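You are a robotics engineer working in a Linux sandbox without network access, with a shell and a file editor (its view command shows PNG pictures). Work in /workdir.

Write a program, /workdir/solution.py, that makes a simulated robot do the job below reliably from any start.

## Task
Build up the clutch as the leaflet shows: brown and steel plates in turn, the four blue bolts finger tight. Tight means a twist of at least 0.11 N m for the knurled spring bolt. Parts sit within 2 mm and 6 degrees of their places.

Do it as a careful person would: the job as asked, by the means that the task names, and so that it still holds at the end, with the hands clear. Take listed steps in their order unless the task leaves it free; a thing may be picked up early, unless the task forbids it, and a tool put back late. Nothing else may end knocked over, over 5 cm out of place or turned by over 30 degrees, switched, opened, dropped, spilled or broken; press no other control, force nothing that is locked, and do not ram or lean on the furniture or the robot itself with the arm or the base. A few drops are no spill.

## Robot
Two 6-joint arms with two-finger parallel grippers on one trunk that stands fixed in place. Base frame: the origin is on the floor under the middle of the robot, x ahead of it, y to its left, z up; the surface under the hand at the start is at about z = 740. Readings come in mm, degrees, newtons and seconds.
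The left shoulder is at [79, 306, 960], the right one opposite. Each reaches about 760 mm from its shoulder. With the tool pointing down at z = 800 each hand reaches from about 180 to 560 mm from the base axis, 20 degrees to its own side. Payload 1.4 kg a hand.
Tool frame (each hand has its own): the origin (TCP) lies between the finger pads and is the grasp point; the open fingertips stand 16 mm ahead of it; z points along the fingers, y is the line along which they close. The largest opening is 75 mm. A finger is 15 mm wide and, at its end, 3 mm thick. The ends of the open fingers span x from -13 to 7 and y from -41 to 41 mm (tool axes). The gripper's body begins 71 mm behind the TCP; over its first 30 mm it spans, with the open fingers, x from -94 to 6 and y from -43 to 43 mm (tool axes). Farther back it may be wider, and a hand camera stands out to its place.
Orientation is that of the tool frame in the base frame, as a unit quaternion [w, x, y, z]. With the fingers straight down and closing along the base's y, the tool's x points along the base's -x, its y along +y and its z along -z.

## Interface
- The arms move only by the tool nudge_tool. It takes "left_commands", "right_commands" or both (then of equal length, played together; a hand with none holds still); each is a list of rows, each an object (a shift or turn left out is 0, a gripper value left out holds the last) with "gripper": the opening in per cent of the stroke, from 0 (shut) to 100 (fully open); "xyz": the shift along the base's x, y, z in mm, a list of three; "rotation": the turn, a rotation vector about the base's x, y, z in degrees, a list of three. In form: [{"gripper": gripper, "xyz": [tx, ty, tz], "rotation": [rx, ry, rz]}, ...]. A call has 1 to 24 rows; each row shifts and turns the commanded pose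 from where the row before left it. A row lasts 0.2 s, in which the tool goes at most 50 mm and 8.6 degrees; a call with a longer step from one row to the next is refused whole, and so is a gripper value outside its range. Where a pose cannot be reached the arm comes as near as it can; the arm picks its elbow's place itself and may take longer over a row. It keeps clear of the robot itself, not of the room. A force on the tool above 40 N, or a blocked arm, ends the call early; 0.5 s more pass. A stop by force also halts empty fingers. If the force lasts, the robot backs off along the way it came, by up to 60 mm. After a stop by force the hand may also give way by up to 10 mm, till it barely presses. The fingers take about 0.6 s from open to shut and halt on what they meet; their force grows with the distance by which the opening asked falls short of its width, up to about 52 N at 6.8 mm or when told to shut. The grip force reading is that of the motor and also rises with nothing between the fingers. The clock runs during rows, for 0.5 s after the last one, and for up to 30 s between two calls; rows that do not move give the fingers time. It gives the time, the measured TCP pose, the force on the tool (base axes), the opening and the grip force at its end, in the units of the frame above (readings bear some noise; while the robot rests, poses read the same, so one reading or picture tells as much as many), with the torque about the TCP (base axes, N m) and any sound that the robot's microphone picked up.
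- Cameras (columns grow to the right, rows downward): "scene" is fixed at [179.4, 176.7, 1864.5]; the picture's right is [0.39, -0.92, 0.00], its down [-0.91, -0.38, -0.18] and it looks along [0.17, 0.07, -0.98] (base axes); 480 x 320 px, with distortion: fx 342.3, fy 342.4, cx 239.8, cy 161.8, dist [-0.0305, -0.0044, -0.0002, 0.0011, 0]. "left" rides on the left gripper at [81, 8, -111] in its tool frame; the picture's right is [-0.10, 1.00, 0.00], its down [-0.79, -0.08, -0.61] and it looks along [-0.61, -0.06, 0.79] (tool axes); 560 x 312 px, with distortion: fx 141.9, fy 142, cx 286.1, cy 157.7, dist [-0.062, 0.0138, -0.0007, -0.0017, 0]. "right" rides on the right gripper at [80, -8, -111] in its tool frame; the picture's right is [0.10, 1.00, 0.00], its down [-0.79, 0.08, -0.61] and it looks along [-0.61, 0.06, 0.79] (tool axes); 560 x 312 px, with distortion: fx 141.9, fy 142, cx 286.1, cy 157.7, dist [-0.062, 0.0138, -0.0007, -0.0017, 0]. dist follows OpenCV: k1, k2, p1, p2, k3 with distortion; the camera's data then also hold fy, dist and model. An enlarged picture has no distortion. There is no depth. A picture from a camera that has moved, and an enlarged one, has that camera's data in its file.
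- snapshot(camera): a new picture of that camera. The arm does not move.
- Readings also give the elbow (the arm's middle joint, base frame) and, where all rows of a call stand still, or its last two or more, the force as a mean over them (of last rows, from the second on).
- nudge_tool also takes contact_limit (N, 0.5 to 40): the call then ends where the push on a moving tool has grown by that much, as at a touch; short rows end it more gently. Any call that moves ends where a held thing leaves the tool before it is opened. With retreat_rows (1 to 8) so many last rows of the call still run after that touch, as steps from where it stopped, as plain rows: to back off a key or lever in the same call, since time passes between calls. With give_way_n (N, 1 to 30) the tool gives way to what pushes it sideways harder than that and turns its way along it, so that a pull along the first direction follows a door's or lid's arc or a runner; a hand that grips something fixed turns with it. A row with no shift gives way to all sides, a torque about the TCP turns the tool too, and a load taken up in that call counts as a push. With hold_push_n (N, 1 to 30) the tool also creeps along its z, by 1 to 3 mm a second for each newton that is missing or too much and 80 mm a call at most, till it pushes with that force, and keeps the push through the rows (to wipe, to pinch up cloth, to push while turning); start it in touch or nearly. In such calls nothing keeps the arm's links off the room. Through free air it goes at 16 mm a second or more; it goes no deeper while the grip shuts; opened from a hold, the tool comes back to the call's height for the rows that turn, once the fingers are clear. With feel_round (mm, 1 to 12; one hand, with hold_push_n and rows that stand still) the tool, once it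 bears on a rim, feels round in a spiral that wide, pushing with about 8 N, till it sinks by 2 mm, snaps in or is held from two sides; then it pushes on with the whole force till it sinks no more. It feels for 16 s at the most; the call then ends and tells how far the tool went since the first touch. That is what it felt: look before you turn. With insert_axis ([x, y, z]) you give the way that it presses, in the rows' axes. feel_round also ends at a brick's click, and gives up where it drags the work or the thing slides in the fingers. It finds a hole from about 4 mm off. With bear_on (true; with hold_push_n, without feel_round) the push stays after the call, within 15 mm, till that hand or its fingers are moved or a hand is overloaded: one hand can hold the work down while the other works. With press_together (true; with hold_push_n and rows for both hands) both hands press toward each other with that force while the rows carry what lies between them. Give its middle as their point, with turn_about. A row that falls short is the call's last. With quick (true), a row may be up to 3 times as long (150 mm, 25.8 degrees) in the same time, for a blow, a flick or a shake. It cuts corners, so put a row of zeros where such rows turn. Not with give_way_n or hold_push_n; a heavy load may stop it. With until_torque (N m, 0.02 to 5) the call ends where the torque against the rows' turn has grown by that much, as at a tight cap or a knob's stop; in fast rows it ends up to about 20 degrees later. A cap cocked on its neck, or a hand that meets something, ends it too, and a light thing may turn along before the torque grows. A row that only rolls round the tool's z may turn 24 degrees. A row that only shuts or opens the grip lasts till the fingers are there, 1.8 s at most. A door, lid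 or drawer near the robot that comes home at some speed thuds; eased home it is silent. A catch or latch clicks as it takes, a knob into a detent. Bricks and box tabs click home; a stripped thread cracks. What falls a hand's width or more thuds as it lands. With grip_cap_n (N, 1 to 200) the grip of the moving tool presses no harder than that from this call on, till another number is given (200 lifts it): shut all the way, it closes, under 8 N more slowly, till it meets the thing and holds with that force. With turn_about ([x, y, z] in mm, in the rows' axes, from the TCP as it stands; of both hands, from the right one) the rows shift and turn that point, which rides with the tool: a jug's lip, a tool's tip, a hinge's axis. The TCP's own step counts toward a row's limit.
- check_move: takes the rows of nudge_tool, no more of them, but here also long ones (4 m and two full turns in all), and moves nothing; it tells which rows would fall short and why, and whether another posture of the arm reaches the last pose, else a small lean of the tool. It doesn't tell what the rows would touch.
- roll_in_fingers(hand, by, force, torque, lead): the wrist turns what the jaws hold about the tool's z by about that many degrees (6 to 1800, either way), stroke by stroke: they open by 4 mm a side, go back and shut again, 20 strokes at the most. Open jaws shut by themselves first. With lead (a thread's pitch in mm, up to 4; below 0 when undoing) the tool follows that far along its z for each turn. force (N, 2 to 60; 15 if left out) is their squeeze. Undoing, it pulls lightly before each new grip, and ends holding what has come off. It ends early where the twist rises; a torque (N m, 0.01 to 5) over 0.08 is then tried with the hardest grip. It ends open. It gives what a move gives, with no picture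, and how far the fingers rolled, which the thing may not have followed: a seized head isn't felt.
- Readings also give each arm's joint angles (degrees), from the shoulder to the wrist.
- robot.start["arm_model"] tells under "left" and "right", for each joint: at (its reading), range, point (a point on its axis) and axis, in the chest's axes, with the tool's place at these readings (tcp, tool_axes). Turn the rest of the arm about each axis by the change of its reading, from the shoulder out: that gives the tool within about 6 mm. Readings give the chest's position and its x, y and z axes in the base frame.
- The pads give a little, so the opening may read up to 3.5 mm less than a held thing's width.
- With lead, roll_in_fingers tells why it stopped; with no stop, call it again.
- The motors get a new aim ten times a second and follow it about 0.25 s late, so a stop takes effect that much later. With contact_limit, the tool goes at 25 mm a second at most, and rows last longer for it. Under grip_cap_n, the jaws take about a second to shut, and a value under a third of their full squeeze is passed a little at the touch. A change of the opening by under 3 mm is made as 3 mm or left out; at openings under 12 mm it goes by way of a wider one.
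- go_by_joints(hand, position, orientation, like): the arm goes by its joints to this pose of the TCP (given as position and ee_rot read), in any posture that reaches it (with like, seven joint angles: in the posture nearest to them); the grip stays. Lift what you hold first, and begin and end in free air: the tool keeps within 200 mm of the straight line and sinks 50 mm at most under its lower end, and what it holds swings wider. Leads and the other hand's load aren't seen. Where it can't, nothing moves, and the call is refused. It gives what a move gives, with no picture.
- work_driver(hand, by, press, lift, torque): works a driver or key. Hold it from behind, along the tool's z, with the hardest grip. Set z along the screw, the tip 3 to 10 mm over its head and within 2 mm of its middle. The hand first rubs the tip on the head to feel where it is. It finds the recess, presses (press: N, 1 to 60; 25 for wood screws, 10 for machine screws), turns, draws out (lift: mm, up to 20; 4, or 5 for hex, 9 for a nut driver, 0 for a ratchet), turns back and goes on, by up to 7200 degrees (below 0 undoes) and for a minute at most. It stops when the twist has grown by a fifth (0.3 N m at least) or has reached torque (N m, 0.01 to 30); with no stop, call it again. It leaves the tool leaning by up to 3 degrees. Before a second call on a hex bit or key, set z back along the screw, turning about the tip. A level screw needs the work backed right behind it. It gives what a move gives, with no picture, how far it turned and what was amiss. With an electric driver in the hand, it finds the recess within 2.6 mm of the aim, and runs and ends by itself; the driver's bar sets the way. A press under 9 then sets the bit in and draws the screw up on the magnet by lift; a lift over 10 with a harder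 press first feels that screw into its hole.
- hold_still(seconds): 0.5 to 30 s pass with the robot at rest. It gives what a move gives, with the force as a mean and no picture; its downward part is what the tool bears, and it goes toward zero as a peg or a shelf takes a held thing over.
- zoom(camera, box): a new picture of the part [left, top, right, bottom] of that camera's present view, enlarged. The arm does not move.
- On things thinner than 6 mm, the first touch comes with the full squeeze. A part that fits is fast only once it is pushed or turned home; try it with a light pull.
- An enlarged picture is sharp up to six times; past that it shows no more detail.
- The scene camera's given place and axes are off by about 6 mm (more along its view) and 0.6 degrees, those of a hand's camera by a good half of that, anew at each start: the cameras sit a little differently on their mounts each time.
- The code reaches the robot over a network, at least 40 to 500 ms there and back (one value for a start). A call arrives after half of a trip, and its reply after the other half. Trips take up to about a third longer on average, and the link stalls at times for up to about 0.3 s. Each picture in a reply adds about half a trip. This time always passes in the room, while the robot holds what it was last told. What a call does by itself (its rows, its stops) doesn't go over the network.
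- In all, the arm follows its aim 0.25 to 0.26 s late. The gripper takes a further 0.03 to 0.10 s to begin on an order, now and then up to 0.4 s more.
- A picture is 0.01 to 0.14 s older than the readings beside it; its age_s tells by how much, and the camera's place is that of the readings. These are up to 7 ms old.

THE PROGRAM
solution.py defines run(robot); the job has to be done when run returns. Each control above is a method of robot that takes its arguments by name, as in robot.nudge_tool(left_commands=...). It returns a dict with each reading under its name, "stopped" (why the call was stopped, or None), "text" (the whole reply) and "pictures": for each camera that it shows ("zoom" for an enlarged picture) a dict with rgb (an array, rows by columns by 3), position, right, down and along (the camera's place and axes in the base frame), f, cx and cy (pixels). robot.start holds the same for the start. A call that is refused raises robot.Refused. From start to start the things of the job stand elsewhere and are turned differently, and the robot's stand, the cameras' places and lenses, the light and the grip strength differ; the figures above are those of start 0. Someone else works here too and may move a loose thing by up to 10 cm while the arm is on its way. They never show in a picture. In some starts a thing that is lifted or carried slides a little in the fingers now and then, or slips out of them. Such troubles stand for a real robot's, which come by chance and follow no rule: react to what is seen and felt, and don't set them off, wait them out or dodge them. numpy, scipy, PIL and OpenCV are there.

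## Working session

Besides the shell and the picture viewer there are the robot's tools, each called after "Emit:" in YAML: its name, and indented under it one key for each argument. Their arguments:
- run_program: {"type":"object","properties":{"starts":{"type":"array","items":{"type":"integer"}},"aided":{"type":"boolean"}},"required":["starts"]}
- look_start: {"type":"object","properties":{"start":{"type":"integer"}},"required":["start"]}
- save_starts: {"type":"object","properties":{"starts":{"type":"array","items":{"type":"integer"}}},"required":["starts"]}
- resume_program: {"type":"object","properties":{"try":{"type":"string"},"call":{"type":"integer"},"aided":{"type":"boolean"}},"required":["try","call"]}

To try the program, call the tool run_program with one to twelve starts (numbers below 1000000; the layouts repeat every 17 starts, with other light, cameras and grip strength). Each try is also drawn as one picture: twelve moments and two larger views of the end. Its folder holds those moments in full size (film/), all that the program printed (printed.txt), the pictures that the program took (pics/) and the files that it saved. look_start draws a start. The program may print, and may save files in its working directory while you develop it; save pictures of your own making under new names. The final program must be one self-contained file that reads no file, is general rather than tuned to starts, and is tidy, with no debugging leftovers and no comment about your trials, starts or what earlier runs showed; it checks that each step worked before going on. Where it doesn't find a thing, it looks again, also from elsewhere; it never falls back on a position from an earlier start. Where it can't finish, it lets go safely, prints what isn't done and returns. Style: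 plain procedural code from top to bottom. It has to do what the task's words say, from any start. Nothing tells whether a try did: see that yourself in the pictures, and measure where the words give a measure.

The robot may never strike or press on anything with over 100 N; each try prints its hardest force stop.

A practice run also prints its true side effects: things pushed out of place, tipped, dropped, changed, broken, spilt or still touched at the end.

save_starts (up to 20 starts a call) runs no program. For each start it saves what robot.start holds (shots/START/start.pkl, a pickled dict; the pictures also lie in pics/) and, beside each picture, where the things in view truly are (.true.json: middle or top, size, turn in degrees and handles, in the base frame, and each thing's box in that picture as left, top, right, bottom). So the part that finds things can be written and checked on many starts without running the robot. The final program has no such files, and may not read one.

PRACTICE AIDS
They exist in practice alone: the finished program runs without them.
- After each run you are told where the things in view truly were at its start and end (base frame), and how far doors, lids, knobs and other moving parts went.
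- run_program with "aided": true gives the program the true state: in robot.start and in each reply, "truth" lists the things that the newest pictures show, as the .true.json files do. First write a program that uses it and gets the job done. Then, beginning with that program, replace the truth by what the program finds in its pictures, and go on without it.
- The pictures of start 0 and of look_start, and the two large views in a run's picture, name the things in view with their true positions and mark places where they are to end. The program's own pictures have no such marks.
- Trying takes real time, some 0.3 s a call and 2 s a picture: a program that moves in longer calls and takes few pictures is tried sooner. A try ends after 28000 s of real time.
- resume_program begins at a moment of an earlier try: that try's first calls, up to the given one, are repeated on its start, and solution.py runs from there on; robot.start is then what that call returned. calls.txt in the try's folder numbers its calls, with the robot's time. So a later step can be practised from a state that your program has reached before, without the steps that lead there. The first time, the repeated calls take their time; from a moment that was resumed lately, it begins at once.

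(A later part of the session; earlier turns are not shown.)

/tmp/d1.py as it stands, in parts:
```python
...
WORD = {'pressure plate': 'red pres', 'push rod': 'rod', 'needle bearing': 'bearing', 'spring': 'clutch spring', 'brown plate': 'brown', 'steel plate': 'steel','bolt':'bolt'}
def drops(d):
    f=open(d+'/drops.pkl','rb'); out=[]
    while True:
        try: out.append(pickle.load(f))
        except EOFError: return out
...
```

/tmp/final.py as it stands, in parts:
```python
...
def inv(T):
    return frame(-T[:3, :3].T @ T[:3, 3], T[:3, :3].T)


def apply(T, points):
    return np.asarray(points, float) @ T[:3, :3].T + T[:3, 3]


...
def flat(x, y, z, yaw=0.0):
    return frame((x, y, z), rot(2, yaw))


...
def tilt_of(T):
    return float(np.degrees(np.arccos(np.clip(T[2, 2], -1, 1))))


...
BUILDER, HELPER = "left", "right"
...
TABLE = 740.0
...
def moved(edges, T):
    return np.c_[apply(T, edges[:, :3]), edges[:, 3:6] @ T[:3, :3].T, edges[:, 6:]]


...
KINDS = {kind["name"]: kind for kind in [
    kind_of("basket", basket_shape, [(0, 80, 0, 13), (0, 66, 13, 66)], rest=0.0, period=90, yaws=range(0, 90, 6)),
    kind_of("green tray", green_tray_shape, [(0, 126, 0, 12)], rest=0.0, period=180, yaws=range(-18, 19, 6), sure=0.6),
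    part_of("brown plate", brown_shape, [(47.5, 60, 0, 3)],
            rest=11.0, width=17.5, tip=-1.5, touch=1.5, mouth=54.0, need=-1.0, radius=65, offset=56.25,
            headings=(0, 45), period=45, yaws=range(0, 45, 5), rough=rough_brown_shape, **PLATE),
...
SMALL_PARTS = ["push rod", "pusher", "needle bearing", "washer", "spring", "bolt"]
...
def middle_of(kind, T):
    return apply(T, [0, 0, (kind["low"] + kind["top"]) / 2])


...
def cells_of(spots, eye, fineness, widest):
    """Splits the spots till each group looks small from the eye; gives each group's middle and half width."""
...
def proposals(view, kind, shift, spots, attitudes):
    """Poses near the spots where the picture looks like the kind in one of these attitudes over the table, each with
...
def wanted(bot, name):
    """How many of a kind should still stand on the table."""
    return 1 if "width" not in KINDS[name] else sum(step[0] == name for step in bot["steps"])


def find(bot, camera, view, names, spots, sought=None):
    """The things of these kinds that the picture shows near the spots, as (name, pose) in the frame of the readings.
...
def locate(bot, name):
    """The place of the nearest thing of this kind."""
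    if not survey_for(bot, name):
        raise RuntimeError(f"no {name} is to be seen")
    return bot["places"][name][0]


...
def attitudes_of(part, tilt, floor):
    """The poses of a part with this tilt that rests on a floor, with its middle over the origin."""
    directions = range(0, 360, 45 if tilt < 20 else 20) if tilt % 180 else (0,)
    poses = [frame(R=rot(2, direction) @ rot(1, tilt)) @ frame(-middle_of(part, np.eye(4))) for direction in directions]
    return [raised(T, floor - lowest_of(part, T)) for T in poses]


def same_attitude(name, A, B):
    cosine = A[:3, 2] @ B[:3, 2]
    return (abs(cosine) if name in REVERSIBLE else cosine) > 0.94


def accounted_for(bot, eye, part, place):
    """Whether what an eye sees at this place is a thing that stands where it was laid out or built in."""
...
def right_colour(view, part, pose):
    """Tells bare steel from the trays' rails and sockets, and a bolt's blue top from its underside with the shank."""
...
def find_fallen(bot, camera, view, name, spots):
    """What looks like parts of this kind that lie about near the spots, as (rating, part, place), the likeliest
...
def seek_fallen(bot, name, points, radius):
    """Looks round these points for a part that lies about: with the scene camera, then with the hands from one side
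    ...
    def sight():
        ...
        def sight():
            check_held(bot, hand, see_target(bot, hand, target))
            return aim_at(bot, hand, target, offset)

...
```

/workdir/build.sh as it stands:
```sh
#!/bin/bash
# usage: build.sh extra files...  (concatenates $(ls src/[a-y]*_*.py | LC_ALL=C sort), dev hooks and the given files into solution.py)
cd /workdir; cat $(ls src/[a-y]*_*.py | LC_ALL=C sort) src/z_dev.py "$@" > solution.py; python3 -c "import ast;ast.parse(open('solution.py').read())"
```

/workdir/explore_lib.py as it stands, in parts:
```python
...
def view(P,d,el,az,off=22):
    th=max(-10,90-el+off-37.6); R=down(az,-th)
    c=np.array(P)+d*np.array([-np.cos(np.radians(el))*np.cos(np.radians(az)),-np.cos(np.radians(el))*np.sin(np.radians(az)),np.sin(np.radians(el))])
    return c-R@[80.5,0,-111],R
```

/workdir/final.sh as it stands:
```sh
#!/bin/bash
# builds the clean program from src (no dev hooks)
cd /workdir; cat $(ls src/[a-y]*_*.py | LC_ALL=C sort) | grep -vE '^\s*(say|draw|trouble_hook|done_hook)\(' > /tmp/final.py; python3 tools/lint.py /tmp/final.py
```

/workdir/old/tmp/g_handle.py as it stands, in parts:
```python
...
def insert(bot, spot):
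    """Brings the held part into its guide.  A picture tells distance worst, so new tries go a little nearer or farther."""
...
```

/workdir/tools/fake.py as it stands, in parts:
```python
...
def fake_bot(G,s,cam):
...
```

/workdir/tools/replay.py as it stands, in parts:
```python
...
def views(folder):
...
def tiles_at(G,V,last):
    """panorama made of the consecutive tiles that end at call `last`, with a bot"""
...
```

```bash
cd /workdir && cp -r src old/src_C1 && cp /tmp/final.py /tmp/final1.py && cat > /tmp/ws.py <<'EOF'
import re
def wsub(fn, a, b):
    p='/workdir/src/'+fn
    s=open(p).read()
    pat=r'\s+'.join(re.escape(t) for t in a.split())
    m=list(re.finditer(pat,s))
    assert len(m)==1,(fn,a[:50],len(m))
    s=s[:m[0].start()]+b+s[m[0].end():]
    open(p,'w').write(s)
EOF
cat > /tmp/fix1.py <<'EOF'
exec(open('/tmp/ws.py').read())
wsub('e_motion.py','''"""Legs along the straight line, kept away from the arm's own base; by the joints where one would come to its end."""''',
 '''"""Legs along the straight line, kept away from the arm's own base; by the joints if one would reach its end."""''')
wsub('f_look.py','''"""A test that tells which points are behind the camera's own fingers, what they hold, the basket or other things."""''',
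 '''"""A test of which points are behind the camera's own fingers, what they hold, the basket or other things."""''')
wsub('f_look.py','''return cv2.projectPoints(seen, np.zeros(3), np.zeros(3), matrix, np.array(lens["dist"], float))[0].reshape(-1, 2), size''',
 '''pixels = cv2.projectPoints(seen, np.zeros(3), np.zeros(3), matrix, np.array(lens["dist"], float))[0]
    return pixels.reshape(-1, 2), size''')
wsub('g_find.py','''spots = np.array([[x, y, 0] for x in steps for y in steps if np.hypot(x, y) <= radius]) + [middle[0], middle[1], TABLE]''',
 '''spots = np.array([[middle[0] + x, middle[1] + y, TABLE] for x in steps for y in steps if np.hypot(x, y) <= radius])''')
wsub('g_find.py','''"""Poses near the spots where the picture looks like the kind in one of these attitudes over the table, each with its likeness."""''',
 '''"""The (likeness, pose) pairs near the spots where the picture looks like the kind in one of these attitudes."""''')
wsub('g_find.py','''found = [] for middle, half in cells_of(spots, apply(inv(shift), eye), *((0.065, 150) if big else (0.12, 42))) if len(spots) else []:''',
 '''if not len(spots):
        return []
    found, (fineness, widest) = [], (0.065, 150) if big else (0.12, 42)
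    for middle, half in cells_of(spots, apply(inv(shift), eye), fineness, widest):''')
wsub('g_find.py','''for name in names: upright = [flat(0, 0, KINDS[name]["rest"])] for _, guess in proposals(view, KINDS[name], shift, spots, upright)[:wanted(bot, name) + 4] if wanted(bot, name) else []:''',
 '''for name in [name for name in names if wanted(bot, name)]:
        upright = [flat(0, 0, KINDS[name]["rest"])]
        for _, guess in proposals(view, KINDS[name], shift, spots, upright)[:wanted(bot, name) + 4]:''')
wsub('g_find.py','''spread, yaws = (8, 8, 8, 3, 3, 3), (0,) if radius < 20 else (0, -5, 5) if radius < 45 else (0, -6, 6, -12, 12, -18, 18)''',
 '''spread = (8, 8, 8, 3, 3, 3)
    yaws = (0,) if radius < 20 else (0, -5, 5) if radius < 45 else (0, -6, 6, -12, 12, -18, 18)''')
wsub('g_find.py','''"""A low scene camera may misplace the shallow green tray, so the builder's camera sets it right against the basket."""''',
 '''"""A low scene camera may misplace the shallow green tray, so the builder's camera checks it by the basket."""''')
wsub('g_find.py','''names = [other for other in KINDS if other not in SMALL_PARTS and len(bot["places"][other]) < wanted(bot, other)]''',
 '''names = [other for other in KINDS
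                 if other not in SMALL_PARTS and len(bot["places"][other]) < wanted(bot, other)]''')
wsub('g_find.py','''"""Looks for the small parts on and round the green tray, from one side after another, till one of this kind is found."""''',
 '''"""Looks for the small parts on and round the green tray, from side after side, till one of this kind is seen."""''')
wsub('g_find.py','''"""The scene camera tells whether the basket or the green tray has been moved.  It can't tell distances along its view."""''',
 '''"""The scene camera tells whether the basket or the green tray has been moved across its line of sight."""''')
wsub('ga_fallen.py','''"""What looks like parts of this kind that lie about near the spots, as (rating, part, place), the likeliest first."""''',
 '''"""What looks like parts of this kind lying near the spots, as (rating, part, place), the likeliest first."""''')
wsub('ga_fallen.py','''on_basket = np.linalg.norm(spots[:, :2] - locate(bot, "basket")[:2, 3], axis=1) < 66''',
 '''on_basket = np.linalg.norm(spots[:, :2] - locate(bot, "basket")[:2, 3], axis=1) < 66

    def plausible(part, pose):
        return not accounted_for(bot, eye, part, back @ pose) and right_colour(view, part, pose)
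''')
wsub('ga_fallen.py','''guesses = [T for _, T in proposals(view, part, bot["shift"][camera], where, attitudes_of(part, tilt, floor)) if np.linalg.norm((where - middle_of(part, back @ T))[:, :2], axis=1).min() < 18] for guess in [T for T in guesses if not accounted_for(bot, eye, part, back @ T) and right_colour(view, part, T)][:3]:''',
 '''attitudes = attitudes_of(part, tilt, floor)
                guesses = [T for _, T in proposals(view, part, bot["shift"][camera], where, attitudes)
                           if np.linalg.norm((where - middle_of(part, back @ T))[:, :2], axis=1).min() < 18]
                for guess in [T for T in guesses if plausible(part, T)][:3]:''')
wsub('ga_fallen.py','''if not accounted_for(bot, eye, part, place) and right_colour(view, part, pose) and abs(tilt_of(place) - tilt) < 32:''',
 '''if plausible(part, pose) and abs(tilt_of(place) - tilt) < 32:''')
wsub('ga_fallen.py','''"""The next part of this kind and its place.  One that has left the fingers has to be found before any other is taken."""''',
 '''"""The next part of this kind and its place.  One that has left the fingers has to be found before any other."""''')
wsub('ga_fallen.py','''return seek_fallen(bot, name, np.array([T[:2, 3] for T in last_seen + bot["places"]["green tray"] + [locate(bot, "basket")]]), 200)''',
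 '''points = [T[:2, 3] for T in last_seen + bot["places"]["green tray"] + [locate(bot, "basket")]]
    return seek_fallen(bot, name, np.array(points), 200)''')
wsub('h_handle.py','''found = find_fallen(bot, hand, view, name, spots) found = [entry[1:] for entry in sorted(found, key=lambda entry: -entry[0] - 0.25 * same_attitude(name, entry[2], place))]''',
 '''rated = find_fallen(bot, hand, view, name, spots)
        rated.sort(key=lambda entry: -entry[0] - 0.25 * same_attitude(name, entry[2], place))
        found = [entry[1:] for entry in rated]''')
wsub('h_handle.py','''things = [(other, back @ T) for other, T in find(bot, hand, view, SMALL_PARTS if small else [name], spots, name)]''',
 '''names = SMALL_PARTS if small else [name]
        things = [(other, back @ T) for other, T in find(bot, hand, view, names, spots, name)]''')
wsub('h_handle.py','''"""Sets the held part on a stand.  The pressure plate hides much of the landmark, so the hand feels for the rails under it."""''',
 '''"""Sets the held part on a stand.  The pressure plate hides much of the landmark, so it is set down by feel."""''')
wsub('i_bolts.py','''return float((np.array(reply[BUILDER + "_moment"]) + np.cross(lever, reply[BUILDER + "_wrist_force"])) @ axis[:3, 2])''',
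 '''torque = np.array(reply[BUILDER + "_moment"]) + np.cross(lever, reply[BUILDER + "_wrist_force"])
    return float(torque @ axis[:3, 2])''')
wsub('i_bolts.py','''"""Lets go of the bolt, swings back over the poses that were passed, well over the boss, and comes down at the start."""''',
 '''"""Lets go of the bolt, swings back along the passed poses, well over the boss, and comes down at the start."""''')
wsub('i_bolts.py','''"""Turns the bolt that stands in a post, stroke by stroke, till it is down and a firm grip has twice felt it tight."""''',
 '''"""Turns the bolt in a post, stroke by stroke, till it is down and a firm grip has twice felt it tight."""''')
wsub('j_main.py','''return bot["loose"] is not None and np.linalg.norm((bot["loose"] - apply(locate(bot, "basket"), [*spot, 0]))[:2]) < 30''',
 '''if bot["loose"] is None:
        return False
    return np.linalg.norm((bot["loose"] - apply(locate(bot, "basket"), [*spot, 0]))[:2]) < 30''')
EOF
python3 /tmp/fix1.py && ./final.sh && diff /tmp/final1.py /tmp/final.py; cat /tmp/mock.py | head -120
```

```text
unused globals []
unused local brown_shape {'eye'}
unused local rough_brown_shape {'eye'}
unused local steel_shape {'eye'}
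longest line 120 lines 2343
838,839c838
<     """Legs along the straight line, kept away from the arm's own base; by the joints where one would come to its
<     end."""
---
>     """Legs along the straight line, kept away from the arm's own base; by the joints if one would reach its end."""
875,876c874
<     """A test that tells which points are behind the camera's own fingers, what they hold, the basket or other
<     things."""
---
>     """A test of which points are behind the camera's own fingers, what they hold, the basket or other things."""
908,909c906,907
<     return cv2.projectPoints(seen, np.zeros(3), np.zeros(3), matrix,
<                              np.array(lens["dist"], float))[0].reshape(-1, 2), size
---
>     pixels = cv2.projectPoints(seen, np.zeros(3), np.zeros(3), matrix, np.array(lens["dist"], float))[0]
>     return pixels.reshape(-1, 2), size
983,984c981
<     spots = np.array([[x, y, 0] for x in steps
<                       for y in steps if np.hypot(x, y) <= radius]) + [middle[0], middle[1], TABLE]
---
>     spots = np.array([[middle[0] + x, middle[1] + y, TABLE] for x in steps for y in steps if np.hypot(x, y) <= radius])
999,1000c996
<     """Poses near the spots where the picture looks like the kind in one of these attitudes over the table, each with
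<     its likeness."""
---
>     """The (likeness, pose) pairs near the spots where the picture looks like the kind in one of these attitudes."""
1005,1007c1001,1004
<     found = []
<     for middle, half in cells_of(spots, apply(inv(shift), eye),
<                                  *((0.065, 150) if big else (0.12, 42))) if len(spots) else []:
---
>     if not len(spots):
>         return []
>     found, (fineness, widest) = [], (0.065, 150) if big else (0.12, 42)
>     for middle, half in cells_of(spots, apply(inv(shift), eye), fineness, widest):
1074c1071
<     for name in names:
---
>     for name in [name for name in names if wanted(bot, name)]:
1076,1077c1073
<         for _, guess in proposals(view, KINDS[name], shift, spots,
<                                   upright)[:wanted(bot, name) + 4] if wanted(bot, name) else []:
---
>         for _, guess in proposals(view, KINDS[name], shift, spots, upright)[:wanted(bot, name) + 4]:
1131,1132c1127,1128
<     spread, yaws = (8, 8, 8, 3, 3,
<                     3), (0,) if radius < 20 else (0, -5, 5) if radius < 45 else (0, -6, 6, -12, 12, -18, 18)
---
>     spread = (8, 8, 8, 3, 3, 3)
>     yaws = (0,) if radius < 20 else (0, -5, 5) if radius < 45 else (0, -6, 6, -12, 12, -18, 18)
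1170,1171c1166
<     """A low scene camera may misplace the shallow green tray, so the builder's camera sets it right against the
<     basket."""
---
>     """A low scene camera may misplace the shallow green tray, so the builder's camera checks it by the basket."""
1187,1188c1182,1183
<         names = [other
<                  for other in KINDS if other not in SMALL_PARTS and len(bot["places"][other]) < wanted(bot, other)]
---
>         names = [other for other in KINDS
>                  if other not in SMALL_PARTS and len(bot["places"][other]) < wanted(bot, other)]
1201,1202c1196
<     """Looks for the small parts on and round the green tray, from one side after another, till one of this kind is
<     found."""
---
>     """Looks for the small parts on and round the green tray, from side after side, till one of this kind is seen."""
1228,1229c1222
<     """The scene camera tells whether the basket or the green tray has been moved.  It can't tell distances along its
<     view."""
---
>     """The scene camera tells whether the basket or the green tray has been moved across its line of sight."""
1320,1321c1313
<     """What looks like parts of this kind that lie about near the spots, as (rating, part, place), the likeliest
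<     first."""
---
>     """What looks like parts of this kind lying near the spots, as (rating, part, place), the likeliest first."""
1324a1317,1320
> 
>     def plausible(part, pose):
>         return not accounted_for(bot, eye, part, back @ pose) and right_colour(view, part, pose)
> 
1328,1329c1324,1325
<                 guesses = [T for _, T in proposals(view, part, bot["shift"][camera], where,
<                                                    attitudes_of(part, tilt, floor))
---
>                 attitudes = attitudes_of(part, tilt, floor)
>                 guesses = [T for _, T in proposals(view, part, bot["shift"][camera], where, attitudes)
1331,1332c1327
<                 for guess in [T for T in guesses
<                               if not accounted_for(bot, eye, part, back @ T) and right_colour(view, part, T)][:3]:
---
>                 for guess in [T for T in guesses if plausible(part, T)][:3]:
1339,1340c1334
<                     if not accounted_for(bot, eye, part,
<                                          place) and right_colour(view, part, pose) and abs(tilt_of(place) - tilt) < 32:
---
>                     if plausible(part, pose) and abs(tilt_of(place) - tilt) < 32:
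1385,1386c1379
<     """The next part of this kind and its place.  One that has left the fingers has to be found before any other is
<     taken."""
---
>     """The next part of this kind and its place.  One that has left the fingers has to be found before any other."""
1392,1394c1385,1386
<     return seek_fallen(bot, name,
<                        np.array([T[:2, 3] for T in last_seen + bot["places"]["green tray"] + [locate(bot, "basket")]]),
<                        200)
---
>     points = [T[:2, 3] for T in last_seen + bot["places"]["green tray"] + [locate(bot, "basket")]]
>     return seek_fallen(bot, name, np.array(points), 200)
1734,1736c1726,1728
<         found = find_fallen(bot, hand, view, name, spots)
<         found = [entry[1:]
<                  for entry in sorted(found, key=lambda entry: -entry[0] - 0.25 * same_attitude(name, entry[2], place))]
---
>         rated = find_fallen(bot, hand, view, name, spots)
>         rated.sort(key=lambda entry: -entry[0] - 0.25 * same_attitude(name, entry[2], place))
>         found = [entry[1:] for entry in rated]
1738,1739c1730,1731
<         things = [(other, back @ T)
<                   for other, T in find(bot, hand, view, SMALL_PARTS if small else [name], spots, name)]
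---
>         names = SMALL_PARTS if small else [name]
>         things = [(other, back @ T) for other, T in find(bot, hand, view, names, spots, name)]
1949,1950c1941
<     """Sets the held part on a stand.  The pressure plate hides much of the landmark, so the hand feels for the rails
<     under it."""
---
>     """Sets the held part on a stand.  The pressure plate hides much of the landmark, so it is set down by feel."""
2180,2181c2171,2172
<     return float((np.array(reply[BUILDER + "_moment"])
<                   + np.cross(lever, reply[BUILDER + "_wrist_force"])) @ axis[:3, 2])
---
>     torque = np.array(reply[BUILDER + "_moment"]) + np.cross(lever, reply[BUILDER + "_wrist_force"])
>     return float(torque @ axis[:3, 2])
2195,2196c2186
<     """Lets go of the bolt, swings back over the poses that were passed, well over the boss, and comes down at the
<     start."""
---
>     """Lets go of the bolt, swings back along the passed poses, well over the boss, and comes down at the start."""
2203,2204c2193
<     """Turns the bolt that stands in a post, stroke by stroke, till it is down and a firm grip has twice felt it
<     tight."""
---
>     """Turns the bolt in a post, stroke by stroke, till it is down and a firm grip has twice felt it tight."""
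2278,2279c2267,2269
<     return bot["loose"] is not None and np.linalg.norm((bot["loose"]
<                                                         - apply(locate(bot, "basket"), [*spot, 0]))[:2]) < 30
---
>     if bot["loose"] is None:
>         return False
>     return np.linalg.norm((bot["loose"] - apply(locate(bot, "basket"), [*spot, 0]))[:2]) < 30
# control-flow test with an ideal kinematic robot and ideal vision
import sys; LAY=[int(a) for a in sys.argv[1:]]; sys.argv=sys.argv[:1]; exec(open('/tmp/p1.py').read().split("if __name__")[0])
from scipy.spatial.transform import Rotation
import pickle
class R:
    Refused=KeyError
    def __init__(s):
        s.start=pickle.load(open('/workdir/shots/0/start.pkl','rb')); s.r={k:v for k,v in s.start.items() if k!='pictures'}; s.r.update(stopped=None,text=''); s.n=0; s.width=0; s.tw=0
    def nudge_tool(s,left_commands=None,right_commands=None,**o):
        s.n+=1; s.r=dict(s.r)
        for h,rows in (('left',left_commands),('right',right_commands)):
            assert rows is None or len(rows)<=24
            for row in rows or []:
                assert np.linalg.norm(row.get('xyz',[0]))<=50 and np.linalg.norm(row.get('rotation',[0]))<=8.6
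                s.r[h+'_position']=list(np.add(s.r[h+'_position'],row.get('xyz',0)))
                w,x,y,z=s.r[h+'_ee_rot']; q=(Rotation.from_rotvec(row.get('rotation',[0,0,0]),degrees=True)*Rotation.from_quat([x,y,z,w])).as_quat(); s.r[h+'_ee_rot']=[q[3],*q[:3]]
                if 'gripper' in row: s.r[h+'_opening']=row['gripper']*.75 or s.width-1
        s.r['left_moment']=[0,0,0.3*(o.get('grip_cap_n')==40)]; s.r['left_wrist_force']=[0,0,0]
        return s.r
    def hold_still(s,seconds): return s.r
for lay in LAY:
    robot=R(); G['say']=lambda *a: print(*a) if a[0] in('stroke','lay') else None
    bot=G['connect'](robot); L=layout(lay); bot['places']=L['places']
    def see_landmark(b,h,n,r,more=None): return {'x':1}
    def look_round(b,h,part,place): robot.width=part['width']; return part,place,[],True
    H={'h':72.6}
    def bolt_height(b,post,g): return float(np.clip(g[0] if len(g)==3 else 72.6,66,73))
    G.update(see_landmark=see_landmark,look=lambda *a:{'camera':np.eye(4)},look_round=look_round,search=lambda v,s,p,*a:(p,1.0),check_held=lambda *a:None,bolt_height=bolt_height,sits=lambda *a:True,
             done_hook=lambda *a:None,trouble_hook=lambda b,n,t:print('TROUBLE',repr(t)),fit_landmark=lambda *a:(None,None))
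    if lay%2==0:
        sp=G['set_part']; cnt={'n':0}
        def failing(b,h,t):
            cnt['n']+=1
            if 3<=cnt['n']<=7 or 22<=cnt['n']<=25: raise RuntimeError('mock')
            return sp(b,h,t)
        G['set_part']=failing
        G['seek_fallen']=lambda b,n,p,r:(G['fallen_parts'](n,0)[0],flat(*b['loose'][:2],744))
    t=time.time(); G['build'](bot,(RuntimeError,)); print(lay,robot.n,time.time()-t)
    if lay%2==0: G['set_part']=sp
```

```bash
cd /workdir && ./build.sh && (timeout 500 python3 /tmp/mock.py 9 16 2>&1 | tail -25); ls /tmp/*.py | tr '\n' ' '; ls tools; sed -n 1,60p tools/fake.py
```

```text
brown plate: mock
TROUBLE RuntimeError('mock')
brown plate: mock
TROUBLE RuntimeError('mock')
brown plate: mock
TROUBLE RuntimeError('mock')
spring: mock
TROUBLE RuntimeError('mock')
spring: mock
TROUBLE RuntimeError('mock')
spring: mock
TROUBLE RuntimeError('mock')
lay left 166.69288541550048 2 [478.5        349.2791941  760.26110311] 90 -35 87.00002550822076 3.520413199775021
spring: mock
TROUBLE RuntimeError('mock')
stroke 55 56 36 36
bolt: tight, with twists of 0.30 and 0.30 N m
stroke 62 56 36 36
bolt: tight, with twists of 0.30 and 0.30 N m
stroke 62 56 44 44
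bolt: tight, with twists of 0.30 and 0.30 N m
stroke 47 56 32 32
bolt: tight, with twists of 0.30 and 0.30 N m
The clutch is built up and its four bolts are tight.
16 645 10.305357933044434
/tmp/a1.py /tmp/a2.py /tmp/a3.py /tmp/a4.py /tmp/a5.py /tmp/b1.py /tmp/b2.py /tmp/b3.py /tmp/b4.py /tmp/b5.py /tmp/c1.py /tmp/c10.py /tmp/c11.py /tmp/c12.py /tmp/c2.py /tmp/c3.py /tmp/c4.py /tmp/c5.py /tmp/c6.py /tmp/c7.py /tmp/c8.py /tmp/c9.py /tmp/common.py /tmp/d1.py /tmp/d2.py /tmp/d3.py /tmp/d4.py /tmp/d5.py /tmp/d6.py /tmp/drop.py /tmp/ds_ring.py /tmp/e1.py /tmp/e2.py /tmp/e3.py /tmp/e4.py /tmp/e5.py /tmp/e6.py /tmp/ed.py /tmp/f1.py /tmp/f2.py /tmp/final.py /tmp/final0.py /tmp/final1.py /tmp/fix1.py /tmp/fk.py /tmp/g1.py /tmp/g2.py /tmp/g3.py /tmp/g4.py /tmp/g5.py /tmp/g6.py /tmp/h2.py /tmp/h3.py /tmp/h4.py /tmp/h5.py /tmp/h6.py /tmp/h7.py /tmp/h8.py /tmp/m.py /tmp/mock.py /tmp/mont.py /tmp/p1.py /tmp/p2.py /tmp/r.py /tmp/r1.py /tmp/r10.py /tmp/r2.py /tmp/r3.py /tmp/r4.py /tmp/r4b.py /tmp/r4c.py /tmp/r5.py /tmp/r6.py /tmp/r7.py /tmp/r8.py /tmp/r9.py /tmp/run1.py /tmp/run10.py /tmp/run11.py /tmp/run12.py /tmp/run13.py /tmp/run14.py /tmp/run2.py /tmp/run3.py /tmp/run37.py /tmp/run4.py /tmp/run5.py /tmp/run6.py /tmp/run7.py /tmp/run8.py /tmp/run9.py /tmp/s1.py /tmp/s2.py /tmp/s3.py /tmp/t.py /tmp/t1.py /tmp/t2.py /tmp/t3.py /tmp/t4.py /tmp/t5.py /tmp/t6.py /tmp/t7.py /tmp/t8.py /tmp/t9.py /tmp/v1.py /tmp/ws.py bl.sh
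dev.py
fake.py
lc.sh
lg.sh
lint.py
mont.py
plot.py
pz.py
replay.py
shares.py
vn.py
wrap.py
import sys; sys.path.insert(0,'/workdir/tools')
from replay import *
def mosaic(path, scale=1.0):
    """all tiles on one pinhole canvas"""
    tiles=pickle.load(open(path,'rb')); f=np.median([t['f'] for t in tiles])*scale
    ims=[cv2.imdecode(t['png'],1) for t in tiles]; h,w=ims[0].shape[:2]
    lo=np.min([[-t['cx']/t['f'],-t['cy']/t['f']] for t in tiles],0); hi=np.max([[(w-t['cx'])/t['f'],(h-t['cy'])/t['f']] for t in tiles],0)
    W,H=((hi-lo)*f).astype(int); c=-lo*f
    out=np.zeros((H,W,3),np.uint8); mask=np.zeros((H,W),np.uint8)
    for t,im in zip(tiles,ims):
        s=f/t['f']; M=np.array([[s,0,c[0]-s*t['cx']],[0,s,c[1]-s*t['cy']]])
        o=cv2.warpAffine(im,M,(W,H),flags=cv2.INTER_CUBIC,borderMode=cv2.BORDER_REPLICATE); m=cv2.warpAffine(np.ones((h,w),np.uint8),M,(W,H),flags=cv2.INTER_NEAREST)>0
        out[m]=o[m]; mask[m]=1
    return dict(rgb=out,mask=mask,f=f,cx=c[0],cy=c[1],**{k:tiles[0][k] for k in('position','right','down','along')},tiles=tiles,size=(w,h))

class Fake:
    """replays the 36 recorded tiles"""
    def __init__(s,folder,cam):
        s.tiles=pickle.load(open('%s/%s.pkl'%(folder,cam),'rb')); s.n=0
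    def zoom(s,camera,box):
        s.n+=1; t=min(s.tiles,key=lambda t:np.abs(np.array(t['box'])-box).sum())
        return {'pictures':{'zoom':{**t,'rgb':cv2.imdecode(t['png'],1)}}}
def fake_bot(G,s,cam):
    folder='/workdir/runs/025_start%d'%s
    t,p=pickle.load(open(folder+'/truth.pkl','rb')); t=t['things'] if isinstance(t,dict) else t
    t2,p2,b=pickle.load(open(folder+'/hand.pkl','rb'))
    b.update(robot=Fake(folder,cam),places={n:[] for n in G['KINDS']},shift=dict.fromkeys(('scene','left','right'),np.eye(4))); b['pose']['scene']=cam_of(p); b['mount']['scene']=b['given mount']['scene']=np.eye(4)
    import json
    T={}
    for f in glob.glob('/workdir/shots/%d/pics/*.true.json'%s):
        u=json.load(open(f)); t=t+(u['things'] if isinstance(u,dict) else u)
    t=list({(x['name'],tuple(x['centre'][:2])):x for x in t}.values())
    c=lambda w:[np.array(x['centre'][:2]) for x in t if w in x['name'] and 'tray' not in x['name']]
    P=c('pusher')[0]; u=(P-c('washer')[0])/2; v=np.array([u[1],-u[0]])/52
    W={'basket':c('basket'),'brown plate':c('brown'),'steel plate':c('steel'),'pressure plate':c('red pres'),'push rod':[P+u],'pusher':[P],'needle bearing':[P-u],'washer':[P-2*u],
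       'spring':c('clutch spring'),'bolt':[P+u*(1-k)+44*v for k in range(4)],'green tray':[P-u/2+44*v]}
    if len(W['spring'])<4: W['spring'].append(P-2*u+88*v)
    return b,W,[x for x in t if 'basket' in x['name']][0]['yaw']+90
STARTS=(0,3,4,7,8,9,10,12,13,14,16)
```

```bash
cd /workdir && cat tools/replay.py | head -40; echo ----; cat /tmp/d1.py | head -60; echo ---; grep -l fake_bot /tmp/*.py; sed -n 1,40p /tmp/d5.py
```

```text
import sys,json,time; sys.path.insert(0,'/workdir/tools')
from dev import *
def load_all():
    G=load_src(*[os.path.basename(f)[:-3] for f in sorted(glob.glob('/workdir/src/[a-y]*_*.py'))]); G['say']=G['draw']=lambda *a,**k:None; return G
def views(folder):
    f=open(folder+'/views.pkl','rb'); V=[]
    while True:
        try: V.append(pickle.load(f))
        except EOFError: break
    Z=sorted(glob.glob(folder+'/pics/*_zoom.png'),key=lambda p:int(os.path.basename(p).split('_')[0]))
    L={}
    for l in open(folder+'/log.txt'):
        try: c=int(l.split('c')[1].split(']')[0])
        except: continue
        L.setdefault(c,[]).append(l.split(']',1)[1].strip())
    for v in V:
        if v['n']<=len(Z): v['file']=Z[v['n']-1]
        v['log']=L.get(v['call'],[]); v['next']=L.get(v['call']+1,[]); v['folder']=folder
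    return [v for v in V if 'file' in v]
def rebuild(G,v):
    p=json.load(open(v['file'][:-3]+'json')); p['rgb']=cv2.imread(v['file'])[:,:,::-1]
    hand=v['hand']; held=v['held'] and {**v['held'],'part':G['KINDS'][v['name']]}
    bot={'mount':{hand:v['mount']},'pose':{hand:v['pose']},'opening':{hand:v['opening']},'held':{hand:held},'solids':v['solids']}
    bot.update({'shift':{hand:v['shift']},'places':v['places']} if 'shift' in v else {'shift':{hand:np.eye(4)},'places':{'basket':[v['basket']]}})
    view={'image':G['softened'](p['rgb']),'f':p['f'],'centre':np.array([p['cx'],p['cy']]),'camera':v['camera'],'slopes':{},'hidden':G['covering'](bot,hand)}
    return bot,view,p
def show(G,view,shape,T,label='',sc=1.5,im=None):
    E,px,n=G['edges_in_view'](view,T,G['visible'](view,shape,T))
    if im is None: im=cv2.resize(np.clip(view['image'],0,255).astype(np.uint8)[:,:,::-1],None,fx=sc,fy=sc,interpolation=cv2.INTER_CUBIC)
    if len(E):
        off,st=G['match_edges'](view,px,n,E[:,6:],2)
        for u,o,s in zip(px,off,st): cv2.circle(im,tuple(np.round(((u+.5)*sc-.5)*8).astype(int)),6,(0,255,0) if s>0 and abs(o)<1 else (0,0,255),-1,cv2.LINE_AA,3)
    cv2.putText(im,label,(4,16),0,.5,(0,255,255),1); return im
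def tiles_at(G,V,last):
    """panorama made of the consecutive tiles that end at call `last`, with a bot"""
    vs=[v for v in V if v['call']<=last]; out=[vs.pop()]
    P=lambda v:json.load(open(v['file'][:-3]+'json'))
    while vs and vs[-1]['call']==out[-1]['call']-1 and not vs[-1]['log']: out.append(vs.pop())
    T=[]
    for v in out[::-1]:
----
import pickle,glob,numpy as np
WORD = {'pressure plate': 'red pres', 'push rod': 'rod', 'needle bearing': 'bearing', 'spring': 'clutch spring', 'brown plate': 'brown', 'steel plate': 'steel','bolt':'bolt'}
def drops(d):
    f=open(d+'/drops.pkl','rb'); out=[]
    while True:
        try: out.append(pickle.load(f))
        except EOFError: return out
if __name__=='__main__':
  rows={}
  for d in sorted(glob.glob('/workdir/runs/032_*')):
    for x in drops(d):
        t=[t for t in x['truth'] if WORD.get(x['name'],x['name']) in t['name'] and 'tray' not in t['name']]
        t.sort(key=lambda t:np.hypot(*(np.array(t['centre'][:2])-x['point'][:2]))-(60 if t['tilt']>3 else 0))
        if t:
            c=t[0]; rows.setdefault(x['name'],[]).append('%s:%d d%.0f z%s t%d'%(d.split('start')[1],x['call'],np.hypot(*(np.array(c['centre'][:2])-x['point'][:2])),int(c['centre'][2]-740),c['tilt']))
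        else: rows.setdefault(x['name'],[]).append('%s:%d ?'%(d.split('start')[1],x['call']))
  for k,v in rows.items(): print(k,' | '.join(v))
  print(x['truth'][3])
---
/tmp/s3.py
import sys; sys.path.insert(0,'/workdir/tools'); sys.path.insert(0,'/tmp')
from replay import *
from d1 import drops,WORD
G=load_all(); ims=[]; names=sys.argv[1].split(','); 
if len(sys.argv)>3: exec(sys.argv[3],G)
for s in (0,2,3,5,7,9,10,13):
    d='/workdir/runs/032_start%d'%s; V=views(d); D=drops(d); S=[v for v in V if v['hand']=='scene']
    end=[v['call'] for v in S if any('SCENE' in l for l in v['log'])]
    if not end: print(s,'no scene'); continue
    _,first=tiles_at(G,S,[v['call'] for v in S if any('find scene' in l for l in v['log'])][0])
    bot,view=tiles_at(G,S,end[0]); bot['first scene']=first
    bot['places']={**{k:[] for k in G['KINDS']},**bot['places']}; bot['held']={'left':None}
    TR=[t for x in D for t in x['truth']]
    for k,x in enumerate(D):
        name=x['name']
        if name not in names: continue
        out=[]; tr=[t for y in D[k:] for t in y['truth'] if WORD.get(name,name) in t['name'] and 'tray' not in t['name']]
        off=bot['places']['basket'][0][:3,3]-[t for t in TR if 'basket' in t['name']][0]['centre']; off[2]=0
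        G['say']=lambda *a: out.append(a[4]); spots=G['spots_round'](x['point'],170); n=len(spots)
        t0=time.time()
        if name in G['SMALL_PARTS']: spots=spots[G['changed'](bot,view,spots)]
        r=G['find_fallen'](bot,'scene',view,name,spots); dt=time.time()-t0
        def mark(b):
            m=[t for t in tr if np.hypot(*(t['centre']+off-b)[:2])<15]
            return '[T%d z%+d]'%(m[-1]['tilt'],b[2]-m[-1]['centre'][2]+740) if m else '(%d,%d,%d)'%tuple(b)
        print(s,name[:6],'%d/%d %.0fs'%(len(spots),n,dt),' '.join('%.2f%st%d'%(a,mark(b),c) for a,b,c in out[0][:4]),flush=True)
        for _,part,T in r[:2]:
            big=part['radius']>30
            p=G['close_up'](view,G['middle_of'](part,T),85 if big else 30,1.1 if big else 0.4)
            ims.append(show(G,p,part['shape'],T,'%d %.2f t%d'%(s,_,G['tilt_of'](T)),1.1))
grid(ims,8,sys.argv[2])
```

```bash
cd /workdir && cat > /tmp/reg.py <<'EOF'
# regression: the batch-B program against the clean build, on recorded pictures
import sys; sys.path.insert(0,'/workdir/tools'); sys.path.insert(0,'/tmp')
from fake import *
from d1 import drops,WORD
def load(txt):
    G={}; exec(txt,G); G['say']=G['draw']=lambda *a,**k:None; return G
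B=load(''.join(open(f).read() for f in sorted(glob.glob('/workdir/old/src_B/[a-y]*_*.py'))))
F=load(open('/tmp/final.py').read())
for s in (0,4,13):
    res=[]
    for G in (B,F):
        bot,W,yaw=fake_bot(G,s,'scene')
        bot.update({'mistaken':[],'steps':list(G['STEPS']),'first scene':None,'solids':list(G['BASKET_SOLIDS']),'last shift':{}})
        names=[n for n in G['KINDS'] if n not in G['SMALL_PARTS']]
        t=time.time(); G['survey'](bot,'scene',names,G['spots_round']((480,0),800),None)
        res.append(np.array([T for n in names for T in bot['places'][n]]))
    print(s,res[0].shape,res[1].shape,np.abs(res[0]-res[1]).max() if res[0].shape==res[1].shape else 'DIFF',time.time()-t,flush=True)
d='/workdir/runs/032_start0'; V=views(d); D=drops(d); S=[v for v in V if v['hand']=='scene']
end=[v['call'] for v in S if any('SCENE' in l for l in v['log'])]
seen=set()
for x in D:
    if x['name'] in seen: continue
    seen.add(x['name']); res=[]
    for G in (B,F):
        _,first=tiles_at(G,S,[v['call'] for v in S if any('find scene' in l for l in v['log'])][0])
        bot,view=tiles_at(G,S,end[0]); bot['first scene']=first
        bot['places']={**{k:[] for k in G['KINDS']},**bot['places']}; bot['held']={'left':None}
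        spots=G['spots_round'](x['point'],170)
        if x['name'] in G['SMALL_PARTS']: spots=spots[G['changed'](bot,view,spots)]
        r=G['find_fallen'](bot,'scene',view,x['name'],spots)
        res.append([round(float(e[0]),3) for e in r[:4]])
    print(x['name'],res,flush=True)
EOF
timeout 560 python3 /tmp/reg.py
```

```text
0 (10, 4, 4) (10, 4, 4) 0.0 10.811196327209473
4 (10, 4, 4) (10, 4, 4) 0.0 17.0787353515625
13 (10, 4, 4) (10, 4, 4) 0.0 14.385984659194946
push rod [[0.761, 0.652, 0.65, 0.508], [0.761, 0.652, 0.65, 0.508]]
pusher [[0.749, 0.593, 0.487, 0.476], [0.749, 0.593, 0.487, 0.476]]
needle bearing [[1.0, 0.93, 0.93], [1.0, 0.93, 0.93]]
spring [[0.751, 0.75, 0.561, 0.519], [0.751, 0.75, 0.561, 0.519]]
bolt [[0.771, 0.755, 0.739, 0.657], [0.771, 0.755, 0.739, 0.657]]
washer [[0.93, 0.93, 0.875, 0.805], [0.93, 0.93, 0.875, 0.805]]
brown plate [[0.942, 0.906, 0.901, 0.857], [0.942, 0.906, 0.901, 0.857]]
steel plate [[0.978, 0.505, 0.503, 0.485], [0.978, 0.505, 0.503, 0.485]]
```

```bash
cd /workdir && ./final.sh && cp /tmp/final.py solution.py && cp solution.py old/solution_C.py && cp -r src old/src_C && grep -nE 'say\(|draw\(|hook|open\(|truth|pickle' solution.py; df -h /workdir | tail -1; du -sh runs
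```

```text
unused globals []
unused local brown_shape {'eye'}
unused local rough_brown_shape {'eye'}
unused local steel_shape {'eye'}
longest line 120 lines 2343
2312:def withdraw(bot, errors):
2332:    withdraw(bot, errors)
/dev/vda        252G   12G   70G  14% /
9.4G	runs
```

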